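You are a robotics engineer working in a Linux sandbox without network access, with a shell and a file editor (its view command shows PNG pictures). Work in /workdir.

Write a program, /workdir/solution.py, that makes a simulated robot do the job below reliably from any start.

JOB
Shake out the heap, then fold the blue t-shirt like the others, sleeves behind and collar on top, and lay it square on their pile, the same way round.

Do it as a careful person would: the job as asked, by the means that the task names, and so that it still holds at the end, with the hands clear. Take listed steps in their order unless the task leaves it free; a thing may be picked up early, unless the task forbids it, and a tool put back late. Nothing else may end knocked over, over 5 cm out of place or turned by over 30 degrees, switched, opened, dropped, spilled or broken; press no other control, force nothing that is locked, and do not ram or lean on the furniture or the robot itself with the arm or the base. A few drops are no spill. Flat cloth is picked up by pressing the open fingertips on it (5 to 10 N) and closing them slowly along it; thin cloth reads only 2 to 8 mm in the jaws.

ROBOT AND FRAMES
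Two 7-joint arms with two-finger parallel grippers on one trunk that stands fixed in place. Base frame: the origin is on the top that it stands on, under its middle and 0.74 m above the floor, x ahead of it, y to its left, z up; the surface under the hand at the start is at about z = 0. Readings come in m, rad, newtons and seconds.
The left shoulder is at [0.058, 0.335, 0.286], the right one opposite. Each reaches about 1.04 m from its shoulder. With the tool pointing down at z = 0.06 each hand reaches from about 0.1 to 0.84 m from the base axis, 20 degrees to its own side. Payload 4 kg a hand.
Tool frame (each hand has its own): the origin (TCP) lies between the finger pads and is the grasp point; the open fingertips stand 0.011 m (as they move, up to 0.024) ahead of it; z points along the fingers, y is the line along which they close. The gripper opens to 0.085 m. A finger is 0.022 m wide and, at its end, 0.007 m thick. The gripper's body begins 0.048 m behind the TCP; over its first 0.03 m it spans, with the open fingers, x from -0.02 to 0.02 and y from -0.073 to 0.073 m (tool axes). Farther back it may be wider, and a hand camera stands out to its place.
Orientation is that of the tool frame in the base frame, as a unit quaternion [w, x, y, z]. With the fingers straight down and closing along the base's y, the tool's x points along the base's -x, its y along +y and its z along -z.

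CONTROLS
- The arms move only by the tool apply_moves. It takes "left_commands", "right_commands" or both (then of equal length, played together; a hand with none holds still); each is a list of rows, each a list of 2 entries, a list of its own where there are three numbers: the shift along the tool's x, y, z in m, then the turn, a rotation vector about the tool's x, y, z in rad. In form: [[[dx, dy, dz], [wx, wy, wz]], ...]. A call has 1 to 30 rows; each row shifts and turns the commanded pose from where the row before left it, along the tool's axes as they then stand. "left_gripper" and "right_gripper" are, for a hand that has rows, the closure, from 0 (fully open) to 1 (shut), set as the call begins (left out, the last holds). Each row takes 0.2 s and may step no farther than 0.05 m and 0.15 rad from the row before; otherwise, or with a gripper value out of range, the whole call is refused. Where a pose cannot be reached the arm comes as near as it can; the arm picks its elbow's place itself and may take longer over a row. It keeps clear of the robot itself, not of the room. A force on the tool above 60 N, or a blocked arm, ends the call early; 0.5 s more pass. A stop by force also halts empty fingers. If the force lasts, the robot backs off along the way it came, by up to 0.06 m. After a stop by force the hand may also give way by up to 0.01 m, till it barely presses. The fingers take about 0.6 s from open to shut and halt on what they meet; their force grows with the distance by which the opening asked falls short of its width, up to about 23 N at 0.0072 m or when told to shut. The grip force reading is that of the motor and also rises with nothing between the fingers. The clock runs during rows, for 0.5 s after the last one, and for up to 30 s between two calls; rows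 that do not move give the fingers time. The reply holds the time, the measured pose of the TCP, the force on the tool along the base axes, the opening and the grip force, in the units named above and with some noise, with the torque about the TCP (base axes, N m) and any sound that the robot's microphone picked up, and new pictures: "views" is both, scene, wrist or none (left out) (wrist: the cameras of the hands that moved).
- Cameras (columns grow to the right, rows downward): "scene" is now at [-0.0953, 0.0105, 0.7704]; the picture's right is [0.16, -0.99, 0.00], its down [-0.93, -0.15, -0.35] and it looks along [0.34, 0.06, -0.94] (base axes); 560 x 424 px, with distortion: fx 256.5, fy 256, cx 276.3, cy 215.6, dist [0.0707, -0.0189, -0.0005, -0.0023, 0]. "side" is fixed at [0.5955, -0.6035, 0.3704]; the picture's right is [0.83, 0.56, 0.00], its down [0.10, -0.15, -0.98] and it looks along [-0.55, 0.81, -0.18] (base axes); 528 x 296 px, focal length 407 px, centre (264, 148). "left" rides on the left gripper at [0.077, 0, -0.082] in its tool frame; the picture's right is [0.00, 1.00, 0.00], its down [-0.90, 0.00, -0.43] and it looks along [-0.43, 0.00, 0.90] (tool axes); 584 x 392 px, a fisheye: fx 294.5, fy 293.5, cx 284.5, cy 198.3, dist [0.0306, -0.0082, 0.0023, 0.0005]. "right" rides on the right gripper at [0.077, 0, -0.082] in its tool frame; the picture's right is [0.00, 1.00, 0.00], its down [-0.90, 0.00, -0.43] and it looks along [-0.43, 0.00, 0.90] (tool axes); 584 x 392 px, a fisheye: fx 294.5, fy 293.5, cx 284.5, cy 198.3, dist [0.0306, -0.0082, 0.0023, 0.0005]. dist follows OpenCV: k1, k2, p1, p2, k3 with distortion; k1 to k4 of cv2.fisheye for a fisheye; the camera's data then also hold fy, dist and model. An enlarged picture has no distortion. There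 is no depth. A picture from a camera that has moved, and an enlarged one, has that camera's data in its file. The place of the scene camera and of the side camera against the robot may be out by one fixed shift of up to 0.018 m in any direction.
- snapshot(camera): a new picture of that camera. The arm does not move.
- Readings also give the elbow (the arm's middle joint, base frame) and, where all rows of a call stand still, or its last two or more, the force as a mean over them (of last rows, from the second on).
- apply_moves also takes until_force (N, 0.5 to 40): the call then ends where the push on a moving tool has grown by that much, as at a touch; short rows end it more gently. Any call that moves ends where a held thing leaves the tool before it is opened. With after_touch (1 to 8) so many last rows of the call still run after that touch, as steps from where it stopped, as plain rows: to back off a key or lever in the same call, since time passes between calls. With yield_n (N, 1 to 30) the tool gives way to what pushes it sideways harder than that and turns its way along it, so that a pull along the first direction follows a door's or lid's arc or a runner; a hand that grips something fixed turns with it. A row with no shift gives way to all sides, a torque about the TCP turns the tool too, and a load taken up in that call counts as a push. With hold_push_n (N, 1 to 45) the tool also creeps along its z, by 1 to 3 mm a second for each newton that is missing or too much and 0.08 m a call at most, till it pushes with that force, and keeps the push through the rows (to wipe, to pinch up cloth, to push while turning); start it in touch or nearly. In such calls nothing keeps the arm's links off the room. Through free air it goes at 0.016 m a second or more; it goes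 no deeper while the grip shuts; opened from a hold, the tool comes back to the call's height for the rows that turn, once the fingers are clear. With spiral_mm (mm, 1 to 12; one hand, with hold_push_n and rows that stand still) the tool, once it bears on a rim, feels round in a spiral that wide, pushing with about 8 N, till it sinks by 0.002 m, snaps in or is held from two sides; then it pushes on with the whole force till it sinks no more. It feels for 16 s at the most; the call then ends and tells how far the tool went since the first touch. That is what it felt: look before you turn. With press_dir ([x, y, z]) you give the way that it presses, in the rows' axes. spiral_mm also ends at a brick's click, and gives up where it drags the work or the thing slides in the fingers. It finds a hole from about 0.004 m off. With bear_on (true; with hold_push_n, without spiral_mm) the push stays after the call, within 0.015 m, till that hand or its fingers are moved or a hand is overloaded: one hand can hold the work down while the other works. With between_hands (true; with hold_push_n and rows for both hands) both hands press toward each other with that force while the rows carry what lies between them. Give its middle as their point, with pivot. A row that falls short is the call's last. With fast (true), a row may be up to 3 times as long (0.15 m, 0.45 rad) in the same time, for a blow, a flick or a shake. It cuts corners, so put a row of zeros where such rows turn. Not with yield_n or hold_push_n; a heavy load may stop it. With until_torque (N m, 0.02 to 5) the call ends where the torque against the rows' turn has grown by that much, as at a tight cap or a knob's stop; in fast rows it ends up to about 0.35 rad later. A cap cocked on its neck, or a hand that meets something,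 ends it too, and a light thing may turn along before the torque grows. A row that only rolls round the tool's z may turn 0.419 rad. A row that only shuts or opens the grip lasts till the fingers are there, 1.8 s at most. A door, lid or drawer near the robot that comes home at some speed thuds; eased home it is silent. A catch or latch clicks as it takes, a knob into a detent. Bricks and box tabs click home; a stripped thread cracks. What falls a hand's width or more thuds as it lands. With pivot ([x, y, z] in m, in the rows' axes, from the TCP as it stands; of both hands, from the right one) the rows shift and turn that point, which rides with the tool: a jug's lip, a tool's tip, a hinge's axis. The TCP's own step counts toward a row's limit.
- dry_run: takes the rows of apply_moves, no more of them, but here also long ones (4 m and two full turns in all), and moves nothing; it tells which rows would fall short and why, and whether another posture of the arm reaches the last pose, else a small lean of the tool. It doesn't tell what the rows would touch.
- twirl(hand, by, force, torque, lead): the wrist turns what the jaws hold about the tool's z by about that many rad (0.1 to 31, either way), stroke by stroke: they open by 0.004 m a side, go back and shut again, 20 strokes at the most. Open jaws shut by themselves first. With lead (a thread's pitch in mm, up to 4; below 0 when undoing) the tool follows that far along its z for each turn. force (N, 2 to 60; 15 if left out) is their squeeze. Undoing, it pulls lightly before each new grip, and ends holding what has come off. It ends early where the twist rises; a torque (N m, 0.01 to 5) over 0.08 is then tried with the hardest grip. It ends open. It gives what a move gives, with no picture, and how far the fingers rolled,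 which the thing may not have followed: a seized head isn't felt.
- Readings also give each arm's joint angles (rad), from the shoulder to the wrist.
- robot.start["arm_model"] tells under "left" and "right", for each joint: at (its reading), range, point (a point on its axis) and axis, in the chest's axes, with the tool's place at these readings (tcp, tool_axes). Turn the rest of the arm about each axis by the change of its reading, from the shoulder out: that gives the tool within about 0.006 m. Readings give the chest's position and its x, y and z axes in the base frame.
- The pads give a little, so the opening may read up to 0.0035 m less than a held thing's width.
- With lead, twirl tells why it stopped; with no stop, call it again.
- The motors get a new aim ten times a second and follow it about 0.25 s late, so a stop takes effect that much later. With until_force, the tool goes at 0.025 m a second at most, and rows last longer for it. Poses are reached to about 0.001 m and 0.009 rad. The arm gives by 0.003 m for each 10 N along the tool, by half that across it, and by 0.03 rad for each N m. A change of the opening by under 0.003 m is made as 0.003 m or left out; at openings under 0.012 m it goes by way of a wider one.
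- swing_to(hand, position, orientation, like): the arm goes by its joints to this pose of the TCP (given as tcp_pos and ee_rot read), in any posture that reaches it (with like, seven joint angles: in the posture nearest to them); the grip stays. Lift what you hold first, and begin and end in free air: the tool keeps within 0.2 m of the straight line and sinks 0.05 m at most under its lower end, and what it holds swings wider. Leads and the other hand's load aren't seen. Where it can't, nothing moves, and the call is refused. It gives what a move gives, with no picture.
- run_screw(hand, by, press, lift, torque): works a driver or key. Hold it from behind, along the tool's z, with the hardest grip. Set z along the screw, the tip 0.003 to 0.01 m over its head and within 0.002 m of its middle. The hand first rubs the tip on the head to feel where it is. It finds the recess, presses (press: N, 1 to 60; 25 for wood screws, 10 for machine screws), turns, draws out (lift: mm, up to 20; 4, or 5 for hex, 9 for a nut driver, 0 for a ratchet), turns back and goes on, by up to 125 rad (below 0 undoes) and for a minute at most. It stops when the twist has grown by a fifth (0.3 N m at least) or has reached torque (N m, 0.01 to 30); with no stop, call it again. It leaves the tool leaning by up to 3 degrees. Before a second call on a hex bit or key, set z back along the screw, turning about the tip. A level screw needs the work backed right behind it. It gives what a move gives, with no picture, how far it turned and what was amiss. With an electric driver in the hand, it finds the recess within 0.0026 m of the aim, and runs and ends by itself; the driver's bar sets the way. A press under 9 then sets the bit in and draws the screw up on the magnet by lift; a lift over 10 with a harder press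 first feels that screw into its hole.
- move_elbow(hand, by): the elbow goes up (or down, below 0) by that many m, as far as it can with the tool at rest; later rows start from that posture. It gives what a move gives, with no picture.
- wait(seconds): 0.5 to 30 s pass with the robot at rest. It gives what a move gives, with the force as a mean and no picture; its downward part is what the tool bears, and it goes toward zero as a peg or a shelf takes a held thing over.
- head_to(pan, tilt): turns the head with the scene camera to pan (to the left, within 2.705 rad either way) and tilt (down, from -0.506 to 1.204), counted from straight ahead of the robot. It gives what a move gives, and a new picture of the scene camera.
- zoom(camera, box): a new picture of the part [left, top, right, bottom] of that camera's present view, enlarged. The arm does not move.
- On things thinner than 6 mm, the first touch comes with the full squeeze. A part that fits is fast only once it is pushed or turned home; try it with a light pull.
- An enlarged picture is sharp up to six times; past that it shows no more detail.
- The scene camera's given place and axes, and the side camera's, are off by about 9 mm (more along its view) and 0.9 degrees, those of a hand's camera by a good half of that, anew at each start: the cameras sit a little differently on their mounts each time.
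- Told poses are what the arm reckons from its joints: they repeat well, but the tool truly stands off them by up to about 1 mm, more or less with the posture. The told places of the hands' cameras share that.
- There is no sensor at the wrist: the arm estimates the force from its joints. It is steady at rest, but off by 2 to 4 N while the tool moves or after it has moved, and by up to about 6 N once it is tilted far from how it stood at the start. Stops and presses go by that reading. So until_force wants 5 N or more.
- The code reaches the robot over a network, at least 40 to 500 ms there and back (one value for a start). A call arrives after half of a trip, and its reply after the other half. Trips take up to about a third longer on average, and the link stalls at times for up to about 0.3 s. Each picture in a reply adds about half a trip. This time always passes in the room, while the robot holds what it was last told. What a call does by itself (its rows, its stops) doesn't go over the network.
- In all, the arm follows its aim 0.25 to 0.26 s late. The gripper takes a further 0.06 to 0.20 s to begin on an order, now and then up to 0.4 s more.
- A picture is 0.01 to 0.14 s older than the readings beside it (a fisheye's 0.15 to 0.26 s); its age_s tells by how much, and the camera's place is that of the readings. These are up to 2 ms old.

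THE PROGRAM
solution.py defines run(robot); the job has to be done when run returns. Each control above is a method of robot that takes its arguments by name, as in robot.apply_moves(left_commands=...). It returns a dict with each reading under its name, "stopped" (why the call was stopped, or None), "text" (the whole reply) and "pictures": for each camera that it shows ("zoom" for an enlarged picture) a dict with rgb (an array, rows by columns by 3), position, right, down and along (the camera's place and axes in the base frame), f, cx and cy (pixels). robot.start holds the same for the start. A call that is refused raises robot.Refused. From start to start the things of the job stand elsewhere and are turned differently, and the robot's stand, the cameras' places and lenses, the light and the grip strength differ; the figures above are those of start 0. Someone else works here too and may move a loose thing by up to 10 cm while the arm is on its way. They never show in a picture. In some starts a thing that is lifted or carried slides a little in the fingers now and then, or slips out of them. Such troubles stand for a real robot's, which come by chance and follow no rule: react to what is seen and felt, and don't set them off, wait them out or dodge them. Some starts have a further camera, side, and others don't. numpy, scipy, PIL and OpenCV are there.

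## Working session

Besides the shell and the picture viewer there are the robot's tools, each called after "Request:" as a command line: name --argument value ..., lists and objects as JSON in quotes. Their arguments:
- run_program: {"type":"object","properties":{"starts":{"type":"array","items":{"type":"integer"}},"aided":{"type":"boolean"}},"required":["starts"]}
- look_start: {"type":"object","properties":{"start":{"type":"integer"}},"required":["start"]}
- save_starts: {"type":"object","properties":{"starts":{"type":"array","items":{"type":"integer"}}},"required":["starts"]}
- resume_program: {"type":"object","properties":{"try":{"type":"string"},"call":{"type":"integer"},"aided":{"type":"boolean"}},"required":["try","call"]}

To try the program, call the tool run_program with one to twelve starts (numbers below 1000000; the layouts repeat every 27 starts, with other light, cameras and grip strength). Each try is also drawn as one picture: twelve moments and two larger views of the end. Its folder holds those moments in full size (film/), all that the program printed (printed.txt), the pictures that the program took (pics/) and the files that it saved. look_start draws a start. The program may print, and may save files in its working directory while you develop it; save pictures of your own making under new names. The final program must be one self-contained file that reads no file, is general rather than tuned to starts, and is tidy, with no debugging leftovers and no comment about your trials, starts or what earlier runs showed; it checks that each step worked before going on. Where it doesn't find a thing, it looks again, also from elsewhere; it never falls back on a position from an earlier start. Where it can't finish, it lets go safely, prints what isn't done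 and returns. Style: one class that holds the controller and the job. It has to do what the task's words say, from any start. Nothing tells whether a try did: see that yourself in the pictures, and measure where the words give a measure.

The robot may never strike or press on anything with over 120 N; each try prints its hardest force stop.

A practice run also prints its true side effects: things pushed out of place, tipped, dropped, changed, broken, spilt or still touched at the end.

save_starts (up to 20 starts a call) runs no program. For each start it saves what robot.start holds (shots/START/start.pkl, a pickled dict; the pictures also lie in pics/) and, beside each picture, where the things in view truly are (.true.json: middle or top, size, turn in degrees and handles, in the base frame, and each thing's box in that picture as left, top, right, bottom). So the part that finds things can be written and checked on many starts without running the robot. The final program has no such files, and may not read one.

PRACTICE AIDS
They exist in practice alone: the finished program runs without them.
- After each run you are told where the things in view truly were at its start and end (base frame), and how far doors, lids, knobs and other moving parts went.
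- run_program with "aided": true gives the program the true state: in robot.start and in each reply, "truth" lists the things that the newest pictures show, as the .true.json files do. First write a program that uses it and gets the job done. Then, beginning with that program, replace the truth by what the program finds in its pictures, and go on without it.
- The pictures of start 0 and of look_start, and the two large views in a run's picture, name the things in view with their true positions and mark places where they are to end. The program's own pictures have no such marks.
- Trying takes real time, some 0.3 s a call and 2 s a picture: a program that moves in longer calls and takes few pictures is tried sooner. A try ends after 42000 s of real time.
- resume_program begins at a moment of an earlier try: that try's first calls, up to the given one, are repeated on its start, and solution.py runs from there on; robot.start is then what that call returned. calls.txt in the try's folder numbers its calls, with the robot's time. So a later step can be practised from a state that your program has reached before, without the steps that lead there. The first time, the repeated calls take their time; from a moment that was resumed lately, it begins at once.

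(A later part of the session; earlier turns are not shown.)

```bash
cd /workdir/dev; cat src/b_motion.py
```

```text
    # ---- Planning: the fingertips' way is given, the arms' postures along it are chosen ----

    def azimuth(self, hand, place):
        return bearing(np.asarray(place)[..., :2] - self.shoulder[hand][:2])

    def posture(self, hand, joints):
        """The tool's pose at these joint angles, the joints' axes, and balls that stand for the arm."""
        model = self.model[hand]
        turns = Rotation.from_rotvec(((joints - model.at)[..., None] * model.axis).reshape(-1, 3)).as_matrix()
        frame, place = np.broadcast_to(np.eye(3), (*joints.shape[:-1], 3, 3)), self.chest
        points, hinges = [], []
        for turn, link, axis in zip(np.moveaxis(turns.reshape(*joints.shape, 3, 3), -3, 0),
                                    np.diff(model.point, axis=0, prepend=0), model.axis):
            place = place + frame @ link
            points.append(place), hinges.append(frame @ axis)
            frame = frame @ turn
        tcp, axes = place + frame @ (model.tcp - model.point[6]), frame @ model.tool_axes.T
        balls = [tcp[..., None, :] + HAND_BALLS[:, :3] @ np.swapaxes(axes, -1, -2)]
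        balls += [points[start][..., None, :] + np.linspace(0.25, reach, 4)[:, None] * (points[start - 2] - points[start])[..., None, :]
                  for start, reach in ((5, 1), (3, 0.85))]
        return SimpleNamespace(joints=joints, tcp=tcp, axes=axes, points=np.stack(points, -2), hinges=np.stack(hinges, -2),
                               balls=np.concatenate(balls, -2))

    def elbow_up(self, hand, route):
        """Rough joint angles along a route, with the tool upright and the arm in front of the mast."""
        arm = route[:, :3] + (0, 0, WRIST_TO_TCP + TCP_TO_TIP) - self.shoulder[hand]
        azimuth, radius = np.unwrap(bearing(arm)), np.maximum(length(arm[:, :2]), 0.26)
        behind = (SIDE[hand] * route[:, 1] < 0) & (SIDE[hand] * azimuth < -1.5)
        azimuth[behind], radius[behind] = np.maximum(SIDE[hand] * azimuth[behind], -1.75) * SIDE[hand], 0.53
        chord = np.minimum(np.hypot(radius, arm[:, 2]), 0.68)
        pitch = np.arctan2(radius, arm[:, 2]) - np.arccos((UPPER_ARM ** 2 + chord ** 2 - FOREARM ** 2) / (2 * UPPER_ARM * chord))
        bend = np.arccos((chord ** 2 - UPPER_ARM ** 2 - FOREARM ** 2) / (2 * UPPER_ARM * FOREARM))
        spin, zero = np.sign(self.model[hand].axis[0, 2]), 0 * pitch
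        return np.stack([spin * azimuth, pitch, zero, bend, zero, np.pi - pitch - bend, spin * (route[:, 3] - azimuth - np.pi)], -1)

    @staticmethod
    def overlap(balls, radii, others, other_radii):
        """How far each ball comes too near to the nearest of the others."""
        squares = (balls ** 2).sum(-1)[..., None] + (others ** 2).sum(-1)[..., None, :] - 2 * balls @ np.swapaxes(others, -1, -2)
        return np.maximum(0.012 + radii - (np.sqrt(np.abs(squares)) - other_radii).min(-1), 0) / 0.004

    def strain(self, hand, arm, route, things):
        """What speaks against an arm's postures along a route, as residuals for each waypoint."""
        _, jaws, down = np.moveaxis(arm.axes, -1, 0)
        limits, solid = self.model[hand].range, arm.balls[..., 4:, :]
        heights = [solid[..., 2]] + [np.maximum(box_distance(thing, solid[..., :2]), solid[..., 2] - thing.height) for thing in things]
        excess = np.concatenate([
            (np.abs(arm.joints - limits.mean(1)) - np.ptp(limits, axis=1) / 2 + JOINT_MARGINS) / 0.04,
            (0.008 + ARM_RADII[4:] - np.min(heights, 0)) / 0.004, (down[..., 2:] + np.cos(STEEPEST_LEAN)) / 0.04], -1)
        return np.concatenate([
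            (arm.tcp + TCP_TO_TIP * down - route[:, :3]) / 0.005,
            (down + np.c_[np.sin(route[:, 4:6]), np.cos(length(route[:, 4:6]))]) / route[:, 7:8],
            wrap(bearing(jaws) - np.pi / 2 - route[:, 3])[..., None] / route[:, 6:7], jaws[..., 2:] / route[:, 8:9],
            arm.joints[..., [4, 6]] / 6, np.maximum(excess, 0),
            self.overlap(arm.balls[..., :18, :], ARM_RADII[:18], self.body[:, :3], self.body[:, 3]),
            self.overlap(arm.balls[..., :10, :], ARM_RADII[:10], arm.balls[..., 16:, :], ARM_RADII[16:])], -1)

    def draft(self, routes, onward=False):
        """A rough plan, with more waypoints between the given ones. Onward ones start from the arms' present postures."""
        keys = [0]
        for step in np.abs(np.diff(np.array(list(routes.values())), axis=1)).max(0):
            keys.append(keys[-1] + int(max(length(step[:3]) / 0.11, step[3] / 0.7)) + 1)
        plan = SimpleNamespace(hands=tuple(routes), keys=keys, onward=onward, routes={}, arms={})
        for hand, route in routes.items():
            route, column = np.array(route), self.shoulder[hand][:2]
            table = np.c_[route, np.unwrap(self.azimuth(hand, route)), length(route[:, :2] - column), route[:, 6] == FREE[0]]
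            *dense, azimuth, radius, free = (np.interp(np.arange(keys[-1] + 1), keys, entry) for entry in table.T)
            plan.routes[hand] = dense = np.transpose(dense)
            dense[free > 0, :2] = (column + radius[:, None] * unit(azimuth))[free > 0]
            joints = self.elbow_up(hand, dense)
            if onward:
                joints[:, 1] *= np.sign(np.cos(self.joints(hand)[2]))
                joints += self.joints(hand) - joints[0]
            plan.arms[hand] = self.posture(hand, joints)
        return plan

    def refine(self, plan, things, rounds):
        """Fits a plan's joint angles to its routes by damped Gauss-Newton steps.

        The arms follow rows with the least joint motion, so swinging an elbow round under a still tool is costly here."""
        joints = np.hstack([plan.arms[hand].joints for hand in plan.hands])
        count, width = joints.shape
        parts = {hand: slice(7 * index, 7 * index + 7) for index, hand in enumerate(plan.hands)}
        idle = [self.posture(hand, self.joints(hand)).balls for hand in HANDS if hand not in parts]
        nudges, index = np.vstack([np.zeros(width), 1e-4 * np.eye(width)])[:, None], np.arange(count)

        def judge(candidate):
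            arms = {hand: self.posture(hand, (candidate + nudges)[..., part]) for hand, part in parts.items()}
            one, other = [arm.balls for arm in arms.values()] + idle
            terms = np.concatenate([self.strain(hand, arm, plan.routes[hand], things) for hand, arm in arms.items()]
                                   + [self.overlap(one, ARM_RADII, other, ARM_RADII)], -1)
            stiffness = np.tile(np.eye(width) / 0.5 ** 2, (count - 1, 1, 1))
            for hand, arm in arms.items():
                points, hinges = ((entry[0, 1:] + entry[0, :-1]) / 2 for entry in (arm.points, arm.hinges))
                swing = np.linalg.svd(np.concatenate([np.cross(hinges, points), hinges], -1))[0][..., -1] / 0.04
                stiffness[:, parts[hand], parts[hand]] += swing[:, None] * swing[..., None]
            steps = np.diff(candidate, axis=0)
            pulls = np.einsum("nij,nj->ni", stiffness, steps)
            return (terms[0] ** 2).sum() + (pulls * steps).sum(), terms, stiffness, pulls

        best, damping = judge(joints), 100.0
        for _ in range(rounds):
            cost, terms, stiffness, pulls = best
            slopes = (terms[1:] - terms[0]) / 1e-4
            normal = np.zeros((count, width, count, width))
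            normal[index, :, index] = np.einsum("inm,jnm->nij", slopes, slopes) + damping * np.eye(width)
            normal[0, :, 0] += 1e9 * plan.onward * np.eye(width)
            for first, second in itertools.product((0, 1), repeat=2):
                normal[index[:-1] + first, :, index[:-1] + second] += stiffness * (-1) ** (first + second)
            gradient = np.einsum("inm,nm->ni", slopes, terms[0]) - np.diff(pulls, axis=0, prepend=0, append=0)
            step = np.linalg.solve(normal.reshape(joints.size, -1), -gradient.ravel()).reshape(joints.shape)
            step /= np.maximum(np.abs(step).max(1, keepdims=True) / 0.4, 1)
            trial = judge(joints + step)
            if trial[0] >= cost:
                damping *= 5
                continue
            joints, best, damping = joints + step, trial, damping / 3
            if trial[0] > 0.995 * cost and damping < 10:
                break
        plan.cost, plan.strain, plan.terms = best[0], (best[1][0] ** 2).sum(-1).max(), best[1][0]
        for hand, part in parts.items():
            plan.arms[hand] = arm = self.posture(hand, joints[:, part])
            arm.tcp = plan.routes[hand][:, :3] - TCP_TO_TIP * arm.axes[..., 2]
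        return plan

    def easiest(self, drafts, things):
        """The best of some drafts, refined."""
        for rounds, kept in ((8, 3), (40, 1)):
            drafts = sorted((self.refine(plan, things, rounds) for plan in drafts), key=lambda plan: plan.cost)[:kept]
        return drafts[0]

    def parked(self, hand, near=None):
        """The waypoint off to the side, with the wrist rolled as it is at the waypoint near."""
        roll = 0 if near is None else np.clip(near[3] - self.azimuth(hand, near) - np.pi, -2.6, 2.6)
        return waypoint(PARK[hand], PARK_HEIGHT, self.azimuth(hand, PARK[hand]) + np.pi + roll, FREE)

    def drafts(self, choices, back=True, flip=np.pi):
        """Drafts from the parking places along each choice of routes, for all flips of the yaws that the wrists allow."""
        found = []
        for routes in choices:
            variants = []
            for hand, route in routes.items():
                route = np.array(route)
                roll = self.elbow_up(hand, route)[route[:, 6] < LOOSE[0], 6] * np.sign(self.model[hand].axis[0, 2])
                turns = [turn for turn in flip * np.arange(-6, 7) if np.abs(roll + turn).max() < 3.6]
                flipped = [route + turn * np.eye(9)[3] for turn in turns or [-flip * np.round(roll.mean() / flip)]]
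                variants.append([[self.parked(hand, r[0]), *r] + [self.parked(hand, r[-1])] * back for r in flipped])
            found += [self.draft(dict(zip(routes, variant))) for variant in itertools.product(*variants)]
        return found

    # ---- Moving ----

    def call(self, control, **arguments):
        reply = getattr(self.robot, control)(**arguments)
        if "left_tcp_pos" in reply:
            self.state = reply
        return reply

    def joints(self, hand):
        return np.array(self.state[hand + "_joint angles"])

    def pose(self, hand):
        return np.array(self.state[hand + "_tcp_pos"]), Rotation.from_quat(np.roll(self.state[hand + "_ee_rot"], -1))

    def here(self, hand):
        """The hand's present pose as a waypoint."""
        tcp, rotation = self.pose(hand)
        _, jaws, down = rotation.as_matrix().T
        usual = self.azimuth(hand, tcp) + np.pi + np.sign(self.model[hand].axis[0, 2]) * self.joints(hand)[4::2].sum()
        tip = tcp + TCP_TO_TIP * down
        return waypoint(tip[:2], tip[2], usual + wrap(bearing(jaws) - np.pi / 2 - usual), CARRY, np.arcsin(-down[:2]))

    def rows(self, poses, step):
        """Rows from where the hands stand through poses, a list of (TCP, rotation) for each hand."""
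        rows = {hand: [] for hand in poses}
        last = {hand: self.pose(hand) for hand in poses}
        for goals in zip(*poses.values()):
            moves = {hand: (goal[0] - last[hand][0], (last[hand][1].inv() * goal[1]).as_rotvec())
                     for hand, goal in zip(poses, goals)}
            count = int(max(max(length(shift) / step, length(turn) / max(3 * step, 0.1)) for shift, turn in moves.values())) + 1
            for hand, goal in zip(poses, goals):
                shift, turn = moves[hand]
                frames = last[hand][1] * Rotation.from_rotvec(np.arange(count)[:, None] / count * turn)
                rows[hand] += [[row.tolist(), (turn / count).tolist()] for row in frames.inv().apply(shift / count)]
                last[hand] = goal
        return rows

    def move(self, poses, step=0.049, gap=None, rest=0, **options):
        """Moves through poses after some rows of rest; gap sets the jaws as the move begins."""
        rows = self.rows(poses, step)
        rows = {hand: [[[0, 0, 0], [0, 0, 0]]] * rest + rows[hand] for hand in rows}
        if gap is not None:
            options.update({hand + "_gripper": max(1 - gap / FULL_GAP, 0) for hand in rows})
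        for first in range(0, len(next(iter(rows.values()))), 30):
            reply = self.call("apply_moves", **{hand + "_commands": rows[hand][first:first + 30] for hand in rows}, **options)
            if reply["stopped"] or "out of reach" in reply["text"]:
                break
        return reply

    def shifted(self, shifts):
        """Poses for moves of the hands, by lists of shifts from where they stand."""
        return {hand: [(self.pose(hand)[0] + shift, self.pose(hand)[1]) for shift in shifts[hand]] for hand in shifts}

    @staticmethod
    def stretch_of(plan, first, last):
        """A plan's poses from its waypoint first to its waypoint last, forward or backward, without the first."""
        sense = 1 if last > first else -1
        span = range(plan.keys[first] + sense, plan.keys[last] + sense, sense)
        return {hand: [(arm.tcp[i], Rotation.from_matrix(arm.axes[i])) for i in span] for hand, arm in plan.arms.items()}

    def travel(self, poses, **options):
        """Moves through poses to the last one, even if something slips from the jaws or an arm lags on the way."""
        for _ in range(3):
            reply = self.move(poses, **options)
            gaps = np.max([length([tcp for tcp, _ in poses[hand]] - self.pose(hand)[0]) for hand in poses], 0)
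            if gaps[-1] < 0.015 and not reply["stopped"]:
                return reply
            if reply["stopped"] and "left the tool" not in reply["stopped"]:
                break
            poses = {hand: poses[hand][min(gaps.argmin() + 1, len(gaps) - 1):] for hand in poses}
        raise Setback(reply["stopped"] or "an arm fell short")

    def follow(self, plan, first, last, **options):
        return self.travel(self.stretch_of(plan, first, last), **options)

    def swing(self, hand, arm, index=0):
        """Takes an arm by its joints to one of its planned postures."""
        orientation = np.roll(Rotation.from_matrix(arm.axes[index]).as_quat(), 1)
        return self.call("swing_to", hand=hand, position=arm.tcp[index].tolist(), orientation=orientation.tolist(),
                         like=arm.joints[index].tolist())

    def set_out(self, plan, **options):
        """Takes the parked hands to a plan's first waypoint."""
        for hand, arm in plan.arms.items():
            self.swing(hand, arm)
        return self.follow(plan, 0, 1, **options)

    def park(self):
        """Lets go, lifts the hands clear and takes them aside."""
        away = [hand for hand in HANDS if length(self.pose(hand)[0][:2] - PARK[hand]) > 0.03]
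        for hand in away:
            rise = max(0.2 - self.pose(hand)[0][2], 0)
            self.move(self.shifted({hand: [(0, 0, rise)]}), gap=max(self.state[hand + "_finger_gap"], 0.03), rest=1)
        for hand in sorted(away, key=lambda hand: -SIDE[hand] * self.pose(hand)[0][1]):
            self.swing(hand, self.posture(hand, self.elbow_up(hand, np.array([self.parked(hand, self.here(hand))]))))
```

```bash
cd /workdir/dev; cat src/c_see.py
```

```text
    # ---- Pictures ----

    def picture(self, camera, around=None):
        """A new picture, enlarged to what shows the points around, if any are given."""
        picture = dict(self.call("snapshot", camera=camera)["pictures"][camera], camera=camera)
        return picture if around is None else self.enlarged(picture, around)

    def enlarged(self, picture, around):
        pixels = self.project(picture, np.asarray(around, float))
        size = np.array(picture["rgb"].shape[1::-1])
        half = np.minimum((np.ptp(pixels, axis=0) / size).max(), 1) * size / 2
        middle = np.clip((pixels.min(0) + pixels.max(0)) / 2, half, size - half)
        reply = self.call("zoom", camera=picture["camera"], box=np.r_[middle - half, middle + half].astype(int).tolist())
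        return dict(reply["pictures"]["zoom"], camera=picture["camera"])

    def in_camera(self, picture, points, mount):
        """Points in a camera's true axes. Its mount's error is a turn, an offset, and a shift against the robot."""
        turn, offset, shift = mount[picture["camera"]].reshape(3, 3)
        axes = np.array([picture["right"], picture["down"], picture["along"]])
        return ((points - picture["position"] - shift) @ axes.T - offset) @ Rotation.from_rotvec(turn).as_matrix()

    def project(self, picture, points):
        x, y, z = np.moveaxis(self.in_camera(picture, points, self.mount), -1, 0)
        k = picture.get("dist", np.zeros(5))
        if picture.get("model") == "fisheye":
            angle = np.arctan2(np.hypot(x, y), z)
            scale = angle * np.polyval([*k[3::-1], 1], angle ** 2) / np.maximum(np.hypot(x, y), 1e-9)
            x, y, seen = x * scale, y * scale, angle < 1.2
        else:
            x, y = x / np.maximum(z, 1e-3), y / np.maximum(z, 1e-3)
            r2 = x * x + y * y
            scale, seen = np.polyval([k[4], k[1], k[0], 1], r2), r2 < 2.5
            x, y = (x * scale + 2 * k[2] * x * y + k[3] * (r2 + 2 * x * x),
                    y * scale + 2 * k[3] * x * y + k[2] * (r2 + 2 * y * y))
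        pixels = np.stack([picture["f"] * x + picture["cx"], picture.get("fy", picture["f"]) * y + picture["cy"]], -1)
        return np.where(seen[..., None], pixels, -1e3)

    def sample(self, picture, points):
        """The colours that a picture shows at a grid of points, and where it shows them at all."""
        pixels = self.project(picture, points).astype(np.float32)
        colours = cv2.remap(picture["rgb"].astype(np.float32), pixels, None, cv2.INTER_LINEAR, borderMode=cv2.BORDER_REPLICATE)
        return colours, np.all((pixels >= 0) & (pixels <= np.array(picture["rgb"].shape[1::-1]) - 1), -1)

    def top_view(self, picture, area, cell, height=0.0):
        """A picture laid on a level rectangle: its colours, where they are valid, and each cell's place."""
        steps = [np.arange(-half, half + cell / 2, cell) for half in area.half]
        places = area.centre + turned(np.stack(np.meshgrid(*steps), -1), area.angle)
        return *self.sample(picture, lifted(places, height)), places

    @staticmethod
    def blue(colours):
        red, green, blue = np.moveaxis(colours, -1, 0)
        return (blue > 1.35 * red + 8) & (green > 1.25 * red + 4)

    @staticmethod
    def yellow(colours):
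        red, green, blue = np.moveaxis(colours, -1, 0)
        return (green > 1.55 * blue + 8) & (green > 0.72 * red) & (red > 60)

    @staticmethod
    def blob(mask):
        """The largest patch of a mask with its holes filled."""
        mask = cv2.morphologyEx(mask.astype(np.uint8), cv2.MORPH_OPEN, np.ones((3, 3), np.uint8))
        contours = cv2.findContours(mask, cv2.RETR_EXTERNAL, cv2.CHAIN_APPROX_NONE)[0]
        largest = sorted(contours, key=cv2.contourArea)[-1:]
        return cv2.drawContours(np.zeros_like(mask), largest, -1, 1, cv2.FILLED) > 0

    # ---- Calibration: the table's grain must fall on the same places in all pictures ----

    def grain(self, picture, area, cell):
        colours, seen, places = self.top_view(picture, area, cell)
        light = np.log(colours.mean(-1) + 5)
        plain = seen & ~self.blue(colours) & ~self.yellow(colours) & (box_distance(self.table, places) < -0.01)
        plain &= np.abs(light - np.median(light[plain])) < 0.4
        plain &= (self.clearance(places, []) > 0.01) & (box_distance(self.basin, places) > 0.04)
        detail = cv2.GaussianBlur(light, (0, 0), 1.0) - cv2.GaussianBlur(light, (0, 0), 4.0)
        return np.clip(detail, -0.03, 0.03), cv2.erode(plain.astype(np.uint8), np.ones((11, 11), np.uint8)) > 0, places

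    @staticmethod
    def matches(first, second, search, size=40):
        """Patches of one grain map found again in another: both places, and how sharply each way is told."""
        (detail, plain, places), (other, other_plain, _) = first, second
        cell, found, sums = length(places[0, 1] - places[0, 0]), [], []
        for row, column in itertools.product(*(range(search, n - size - search, size // 2) for n in detail.shape)):
            patch = np.s_[row:row + size, column:column + size]
            if plain[patch].all() and other_plain[patch].all():
                window = other[row - search:row + size + search, column - search:column + size + search]
                sums.append(cv2.matchTemplate(window, detail[patch], cv2.TM_CCOEFF_NORMED))
                _, peak, _, (x, y) = cv2.minMaxLoc(sums[-1])
                if peak < 0.5 or not (0 < x < 2 * search and 0 < y < 2 * search):
                    continue
                slope = np.array(np.gradient(sums[-1][y - 1:y + 2, x - 1:x + 2]))[::-1, 1, 1]
                near = sums[-1][y - 1:y + 2, x - 1:x + 2]
                mixed = (near[0, 2] + near[2, 0] - near[0, 0] - near[2, 2]) / 4
                curve = np.array([[2 * peak - near[1, 0] - near[1, 2], mixed], [mixed, 2 * peak - near[0, 1] - near[2, 1]]])
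                if np.linalg.eigvalsh(curve)[0] > 0.003:
                    shift = np.array([x, y]) - search + np.clip(np.linalg.solve(curve, slope), -1, 1)
                    place = places[patch].mean((0, 1))
                    found.append((place, place + shift * cell, np.linalg.cholesky(curve).T))
        return found

    def on_table(self, picture, places, mount):
        """Where what was put at these places comes to lie under other mounts."""
        rays = self.in_camera(picture, lifted(places, 0), self.mount)
        frame = self.in_camera(picture, np.vstack([np.zeros(3), np.eye(3)]), mount)
        back = np.linalg.inv(frame[1:] - frame[0])
        eye, rays = -frame[0] @ back, rays @ back
        return eye[:2] - rays[:, :2] * eye[2] / rays[:, 2:]

    def calibrate(self, overviews, close_ups):
        """Fits the cameras' mounts; returns how many patches of grain agree with the fit."""
        area, cell = box((0.15, 0), 0, (0.6, 0.6)), 0.002
        spread = {camera: np.repeat([0.009, 0.006, 0.008] if camera == "scene" else [0.005, 0.003, 1e-5], 3)
                  for camera in self.mount}
        pictures = overviews + close_ups

        def mounts(values):
            return {camera: part * spread[camera] for camera, part in zip(spread, values.reshape(-1, 9))}

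        def misfits(values):
            return np.concatenate([np.zeros((0, 2))] + [np.einsum("nij,nj->ni", sharpness, self.on_table(
                one, here, mounts(values)) - self.on_table(other, there, mounts(values))) / (0.2 * cell)
                for one, other, here, there, sharpness in pairs])

        def residuals(values, tolerance):
            misfit = misfits(values)
            size = length(misfit)[:, None] / tolerance + 1e-9
            return np.r_[values, (misfit * np.sqrt(np.log1p(size ** 2)) / size).ravel()]

        values = np.zeros(9 * len(spread))
        for search, tolerances in ((24, (8, 3, 1.5)), (8, (2, 1))):
            maps, pairs = [self.grain(picture, area, cell) for picture in pictures], []
            for i, j in itertools.combinations(range(len(pictures)), 2):
                found = self.matches(maps[i], maps[j], search)
                if found:
                    pairs.append((pictures[i], pictures[j], *map(np.array, zip(*found))))
            for tolerance in tolerances:
                values = least_squares(residuals, values, args=(tolerance,), max_nfev=12).x
            agreeing = int((length(misfits(values)) < 1.5).sum())
            self.mount = mounts(values)
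        return agreeing

    # ---- Finding the table, the basin and the pile ----

    @staticmethod
    def best_rectangle(score, places, seed, angles):
        """The rectangle round the seed that holds the greatest sum of a score map."""
        cell, side = length(places[0, 1] - places[0, 0]), max(score.shape)
        centre = (seed - places[0, 0]) / cell
        best = (-np.inf,)
        for angle in angles:
            basis = turned(np.eye(2), angle).T
            upright = cv2.warpAffine(score.astype(np.float32), np.c_[basis, centre - basis.sum(1) * (side - 0.5)],
                                     (2 * side, 2 * side), flags=cv2.INTER_LINEAR | cv2.WARP_INVERSE_MAP)
            sums = cv2.integral(upright - 1e-3)
            low, high = np.full(2, side - 12), np.full(2, side + 12)
            for axis in (0, 1) * 3:
                table = sums if axis == 0 else sums.T
                run = table[high[1 - axis]] - table[low[1 - axis]]
                low[axis], high[axis] = run[:side].argmin(), side + run[side:].argmax()
                total = run[high[axis]] - run[low[axis]]
            if total > best[0]:
                best = (total, box(seed + turned((low + high) / 2 - side, angle) * cell, angle, (high - low) / 2 * cell))
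        return best[1]

    def fit_rectangle(self, score, places, seed):
        rough = self.best_rectangle(score, places, seed, np.radians(np.arange(0, 90, 5)))
        return self.best_rectangle(score, places, seed, rough.angle + np.radians(np.arange(-4, 4.1, 0.5)))

    def find_table(self, pictures):
        """The table top is the rectangle that is coloured like the ground round the robot's middle."""
        total = count = 0
        for picture in pictures:
            colours, seen, places = self.top_view(picture, box((0.1, 0), 0, (0.9, 0.9)), 0.006)
            shade = np.log(cv2.GaussianBlur(colours, (0, 0), 1.0) + 5)
            shade -= np.median(shade[seen & (length(places - (0.08, 0.03)) < 0.25)], 0)
            light = shade.mean(-1)
            unlike = np.hypot(np.minimum(light, 0) / 0.33, length(shade - light[..., None]) / 0.14)
            cloth = self.blue(colours) | self.yellow(colours)
            total, count = total + np.clip(2 - 2 * unlike, -1, 0.7) * (seen & ~cloth), count + seen
        return self.fit_rectangle(total / np.maximum(count, 1), places, np.array([0.15, 0.0]))

    def find_basin(self, picture, near, radius):
        """The basin's rim is four straight edges at its height. Returns how clear they are, and the basin."""
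        def search(centre, reach, cell, angles):
            best, (long, short) = (-np.inf,), np.round((BASIN_HALF - 0.002) / cell).astype(int)
            colours, seen, places = self.top_view(picture, box(centre, 0, (reach + 0.2,) * 2), cell, BASIN_HEIGHT)
            light, middle = np.log(colours.mean(-1) + 20), (len(seen) - 1) / 2
            free = seen & (box_distance(self.table, places) < 0.12) & ~self.blue(colours) & ~self.yellow(colours)
            layers = np.dstack([cv2.GaussianBlur(light, (0, 0), 0.8), free, light - np.median(light[free])])
            for angle in angles:
                warp = cv2.getRotationMatrix2D((middle, middle), np.degrees(angle), 1)
                light, free, pale = np.moveaxis(cv2.warpAffine(layers.astype(np.float32), warp, seen.shape), -1, 0)
                score = 0
                for axis, offset, run in ((1, long, short), (0, short, long)):
                    edge = np.abs(np.gradient(light, axis=axis)) - np.abs(np.gradient(light, axis=1 - axis))
                    edge = np.clip(edge, 0, 0.05) * free * (pale > -0.5)
                    edge = cv2.blur(edge, (int(1.7 * run) | 1, 3) if axis == 0 else (3, int(1.7 * run) | 1))
                    score = score + sum(np.log(np.roll(edge, sense * offset, axis) + 1e-3) for sense in (-1, 1))
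                inside = np.abs(np.arange(len(seen)) - middle) * cell <= reach
                row, column = np.unravel_index(np.where(np.outer(inside, inside), score, -np.inf).argmax(), seen.shape)
                if score[row, column] > best[0]:
                    best = (score[row, column], places.mean((0, 1)) + turned([column - middle, row - middle], angle) * cell, angle)
            return best

        _, centre, angle = search(near, radius, 0.004, np.radians(np.arange(0, 180, 3)))
        score, centre, angle = search(centre, 0.015, 0.002, angle + np.radians(np.arange(-3, 3.1, 0.5)))
        return np.exp(score / 4), box(centre, angle, BASIN_HALF, BASIN_HEIGHT)

    def find_pile(self, picture):
        """The pile's top as a rectangle whose angle points to its collar, or None."""
        colours, seen, places = self.top_view(picture, box((0, 0.1), 0, (0.7, 0.7)), 0.005, PILE_HEIGHT)
        top = self.blob(self.yellow(colours) & seen & (box_distance(self.table, places) < 0.01))
        if not 0.02 < top.sum() * 0.005 ** 2 < 0.07:
            return None
        seed = places[top].mean(0)
        colours, seen, places = self.top_view(picture, box(seed, 0, (0.18, 0.18)), 0.0015, PILE_HEIGHT)
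        pile = self.fit_rectangle(2.0 * self.blob(self.yellow(colours) & seen) - 1, places, seed)
        if pile.half[1] > pile.half[0]:
            pile = box(pile.centre, pile.angle + np.pi / 2, pile.half[::-1])
        light = np.log(self.top_view(picture, box(pile.centre, pile.angle, pile.half - (0.01, 0.03)), 0.001, PILE_HEIGHT)[0].mean(-1) + 5)
        seams = np.abs(cv2.GaussianBlur(light, (0, 0), 2) - cv2.GaussianBlur(light, (0, 0), 6)).mean(0)
        collar = pile.angle + np.pi * (seams[:32].mean() > seams[-32:].mean())
        return box(pile.centre + COLLAR_RISE / 2 * unit(collar), wrap(collar), pile.half + (COLLAR_RISE / 2, 0), PILE_HEIGHT)

    # ---- Finding the shirt ----

    def find_shirt(self, pictures, height=0.003):
        """The ground that the shirt covers in all of the pictures at once, or None."""
        covered, found, printed = True, False, False
        for picture in pictures:
            colours, seen, places = self.top_view(picture, box(self.table.centre, 0, (0.78, 0.78)), CELL, height)
            yellow = self.yellow(colours) & (box_distance(self.pile, places) > 0.05) & (box_distance(self.table, places) < 0)
            cloth = self.blob((self.blue(colours) | yellow) & seen & (box_distance(self.table, places) < 0.05))
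            covered, found = covered & (cloth | ~seen | (colours.mean(-1) < 45)), found | cloth
            printed |= (self.yellow(colours) & cloth).sum() * CELL ** 2 > 2e-4
        mask = self.blob(covered & found).astype(np.uint8)
        if mask.sum() * CELL ** 2 < 0.04 * SHIRT_AREA:
            return None
        columns, rows = cv2.findContours(mask, cv2.RETR_EXTERNAL, cv2.CHAIN_APPROX_NONE)[0][0][:, 0].T
        outside, inside = (cv2.distanceTransform(part, cv2.DIST_L2, cv2.DIST_MASK_PRECISE) for part in (1 - mask, mask))
        return SimpleNamespace(
            mask=mask, places=places, points=places[mask > 0], rim=places[rows, columns], printed=printed,
            share=mask.sum() * CELL ** 2 / SHIRT_AREA, distance=(outside - inside + mask - 0.5) * CELL)

    @staticmethod
    def outside(shirt, points):
        """How far plane points lie outside the shirt, negative on it."""
        return map_coordinates(shirt.distance, np.moveaxis(points - shirt.places[0, 0], -1, 0)[::-1] / CELL, order=1, mode="nearest")

    def fit_outline(self, shirt, up_to):
        """Fits the outline from the hem up to that length. Returns the misfit, and the hem's middle facing the collar."""
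        edge = along_edges(OUTLINE, 90)
        edge = edge[edge[:, 0] <= up_to]
        inner = edge * 0.8 + (0.03, 0)

        def misfit(pose):
            on_edge, within = (self.outside(shirt, pose[..., None, :2] + turned(part, pose[..., 2:])) for part in (edge, inner))
            return np.minimum(np.abs(on_edge), 0.02).mean(-1) + np.clip(within, 0, 0.02).mean(-1)

        rim = shirt.rim[::3]
        one, other = (rim[i] for i in np.nonzero(np.abs(length(rim[:, None] - rim) - HEM_WIDTH + 0.01) < 0.025))
        guesses = np.vstack([np.c_[(one + other) / 2, bearing(other - one) + np.pi / 2], np.zeros(3)])
        best = guesses[misfit(guesses).argmin()]
        fit = minimize(misfit, best, method="Nelder-Mead", options=dict(
            initial_simplex=best + np.vstack([np.zeros(3), np.diag([0.01, 0.01, 0.05])]), xatol=3e-4, fatol=1e-5))
        return fit.fun, box(fit.x[:2], fit.x[2], (0, 0))

    def has_moved(self, colour, before, after):
        """Whether a colour shows in new places; an arm can only hide it."""
        old, new = (colour(picture["rgb"].astype(np.float32)) for picture in (before, after))
        thing = self.blob(old)
        new &= after["rgb"].max(-1) > 0.6 * np.median(before["rgb"][thing].max(-1))
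        new &= cv2.dilate(thing.astype(np.uint8), np.ones((41, 41), np.uint8)) > 0
        new &= cv2.dilate((old | thing).astype(np.uint8), np.ones((5, 5), np.uint8)) == 0
        return self.blob(new).sum() > 25
```

```bash
cd /workdir/dev; cat src/d_room.py; cat src/f_job.py
```

```text
    # ---- Room on the table ----

    def clearance(self, points, things):
        """How far plane points lie from the robot's feet and from the things."""
        gaps = [length(points - self.shoulder[hand][:2]) - 0.05 for hand in HANDS]
        gaps += [box_distance(thing, points) for thing in (box((0, 0), 0, (0.09, 0.05)), self.pile, *things)]
        return np.min(gaps, 0)

    def spots(self, outline, angles, basin):
        """For each angle the best place for a garment of this outline, as (room round it, place, angle), best first."""
        rim = along_edges(outline, 36)
        grid = np.mgrid[0.1:0.7:0.02, -0.4:0.4:0.02].reshape(2, -1).T
        grid = grid[box_distance(self.table, grid) < -0.12]
        found = []
        for angle in angles:
            offset = turned(rim.mean(0), angle)
            points = grid[:, None] + turned(rim, angle) - offset
            reach = np.array([length(points - self.shoulder[hand][:2]) for hand in HANDS])
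            room = np.minimum(self.clearance(points, [basin]), -box_distance(self.table, points)).min(1)
            ease = np.minimum(reach.min((0, 2)) - 0.13, 0.5 * (0.85 - reach.max((0, 2))))
            merit = np.minimum(room, ease) + 0.1 * (room + ease)
            merit[np.minimum(self.clearance(grid, []), box_distance(basin, grid)) < 0.1] = -1
            best = merit.argmax()
            found.append((min(room[best], ease[best]), grid[best] - offset, angle))
        return sorted(found, key=lambda spot: -spot[0])

    def room_with(self, basin):
        return np.mean([spot[0] for spot in self.spots(OUTLINE, np.radians(np.arange(0, 360, 30)), basin)[:6]])

    def basin_ways(self, heap):
        """Ways to slide the basin along an edge of the table, those that leave most room for the shirt first."""
        def free(basin):
            rim = along_edges(box_corners(basin), 60)
            return self.clearance(rim, []).min() > 0.025 and box_distance(basin, heap).min() > 0.01

        ways = []
        start = turned(self.basin.centre - self.table.centre, -self.table.angle)
        limit = self.table.half - 0.075
        square = self.basin.angle + wrap(4 * (self.table.angle - self.basin.angle)) / 4
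        for axis, sense, turn in itertools.product((0, 1), (-1, 1), (0, -np.pi / 2, np.pi / 2)):
            if limit[axis] - sense * start[axis] > 0.2:
                continue
            lane, forward = start.copy(), -np.sign(start[1 - axis]) * np.eye(2)[1 - axis]
            lane[axis] = sense * limit[axis]
            way, best = [self.basin], None
            for run in np.arange(0.03, 0.62, 0.03):
                place = lane + run * forward
                basin = box(self.table.centre + turned(place, self.table.angle), square + turn, BASIN_HALF, BASIN_HEIGHT)
                if np.any(np.abs(place) > limit + 1e-6) or not free(basin):
                    break
                way = way[:2] + [basin]
                best = way if run > 0.1 else None
            if best:
                ways.append((self.room_with(best[-1]) - 0.005 * abs(turn), best))
        return [way for _, way in sorted(ways, key=lambda entry: -entry[0])]

    def basin_plan(self, way, things):
        """The easiest plan for sliding the basin through these poses by the middle of one of its walls."""
        choices = []
        for hand, wall in itertools.product(HANDS, range(4)):
            outward = [basin.angle + wall * np.pi / 2 for basin in way]
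            grips = [(basin.centre + (BASIN_HALF[wall % 2] - 0.005) * unit(angle), angle + np.pi / 2)
                     for basin, angle in zip(way, outward)]
            if all(0.2 < length(place - self.shoulder[hand][:2]) < 0.75 for place, _ in grips):
                above = [waypoint(place, BASIN_HEIGHT + 0.05, yaw, FIXED) for place, yaw in (grips[0], grips[-1])]
                held = [waypoint(place, BASIN_HEIGHT - 0.024, yaw, FIXED) for place, yaw in grips]
                choices.append({hand: [above[0], *held, above[1]]})
        return next(iter(self.plans(choices, things)), None)

    # ---- Looking ----

    def turn_head(self, view):
        if view != self.view:
            self.call("head_to", **view)
            self.view = view
        return self.picture("scene")

    def close_ups(self, place, views):
        """Pictures of a place by both hand cameras, from one or two viewpoints each."""
        routes = {}
        for hand, side in SIDE.items():
            route = [waypoint(place + (0.06, 0.15 * side), 0.21, np.pi, CARRY),
                     waypoint(place + (0.12, 0.17 * side), 0.29, np.pi * (1 + 0.92 * side), CARRY)][:views]
            routes[hand] = [self.parked(hand, route[0]), *route, self.parked(hand, route[-1])]
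        plan, pictures = self.plan(routes, []), []
        for index in range(views):
            self.follow(plan, index, index + 1) if index else self.set_out(plan)
            self.call("wait", seconds=0.5)
            pictures += [self.picture(hand) for hand in HANDS]
        self.follow(plan, views, views + 1)
        return pictures

    def survey(self):
        """Finds the table, the pile and the basin, and fits the cameras' mounts."""
        self.park()
        overviews = [self.turn_head(FRONT_VIEW)]
        for pan in (2.0, -2.0, 1.0, -1.0, 2.7):
            self.pile_view = dict(pan=pan, tilt=1.2)
            overviews.append(self.turn_head(self.pile_view))
            self.table = self.find_table(overviews)
            self.pile = self.find_pile(overviews[-1])
            if self.pile:
                break
        else:
            raise Unfinished("the pile of folded shirts is not to be seen")
        behind = self.enlarged(overviews[-1], lifted(np.vstack([box_corners(box(self.pile.centre, 0, (0.2, 0.2))), (0.1, 0)]), 0))
        front = self.turn_head(FRONT_VIEW)
        ahead = self.enlarged(front, lifted(np.array([[0.08, 0.3], [0.08, -0.3], [0.5, 0.42], [0.5, -0.42], [0.8, 0]]), 0))
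        self.basin = self.find_basin(front, np.array([0.55, 0.0]), 0.25)[1]
        heap = self.find_shirt([front], 0.04)
        self.calibrate([ahead, behind], self.close_ups(heap.points.mean(0) if heap else np.array([0.25, 0.0]), 2))
        self.table, self.pile = self.find_table(overviews), self.find_pile(behind) or self.pile

    def look(self, view=FRONT_VIEW, height=0.003):
        """The shirt as it lies now. A heap's foot hides behind its top, so the hands look at it as well."""
        for _ in range(3):
            overview = self.turn_head(view)
            shirt = self.find_shirt([overview], height)
            if shirt is None:
                continue
            pictures = [self.enlarged(overview, lifted(box_corners(box(
                (shirt.rim.min(0) + shirt.rim.max(0)) / 2, 0, np.ptp(shirt.rim, axis=0) / 2 + 0.02)), height))]
            if shirt.share < 0.35 and view is FRONT_VIEW and self.heaped:
                pictures += self.close_ups(shirt.points.mean(0), 1)
                if self.has_moved(self.blue, overview, self.picture("scene")):
                    continue
            shirt = self.find_shirt(pictures, height)
            if shirt:
                shirt.overview, shirt.picture = overview, pictures[0]
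                return shirt
        raise Unfinished("the blue shirt is not to be seen")

    # ---- The job ----

    def slide_basin(self, way, plan):
        last = len(plan.keys) - 1
        self.set_out(plan, gap=0.05)
        self.follow(plan, 1, 2, step=0.03)
        self.move({hand: [] for hand in plan.hands}, rest=1, gap=0)
        if not self.holding(plan.hands):
            raise Setback("the basin's wall was not caught")
        self.follow(plan, 2, last - 2, step=0.03)
        self.basin = way[-1]
        self.follow(plan, last - 2, last, gap=0.035, rest=3)

    def make_room(self):
        """Slides the basin along the table's edge, out of the way."""
        front = self.picture("scene")
        self.basin = self.find_basin(front, np.array([0.55, 0.0]), 0.25)[1]
        heap = self.find_shirt([front], 0.04)
        for way in self.basin_ways(heap.rim):
            plan = self.basin_plan(way, [box(heap.points.mean(0), 0, (0.08, 0.08), 0.115)])
            if plan and plan.cost < 15:
                self.slide_basin(way, plan)
                self.basin_way = way
                break
        angles = np.radians(np.arange(-172.5, 180, 15))
        self.flat_spots = self.spots(OUTLINE, angles, self.basin)
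        half = np.array([[-0.02, 0.23], [0.04, 0.23], [0.1, 0.16], [0.31, 0.155]])
        self.rough_spots = self.spots(np.vstack([half, half[::-1] * (1, -1)]), angles[np.abs(np.sin(angles)) < 0.8], self.basin)
        self.middle = np.mean([place + SHIRT_LENGTH / 2 * unit(angle) for _, place, angle in self.flat_spots[:6]], 0)

    def restore_basin(self):
        way = [self.basin, *self.basin_way[-2::-1]]
        self.slide_basin(way, self.basin_plan(way, []))
```

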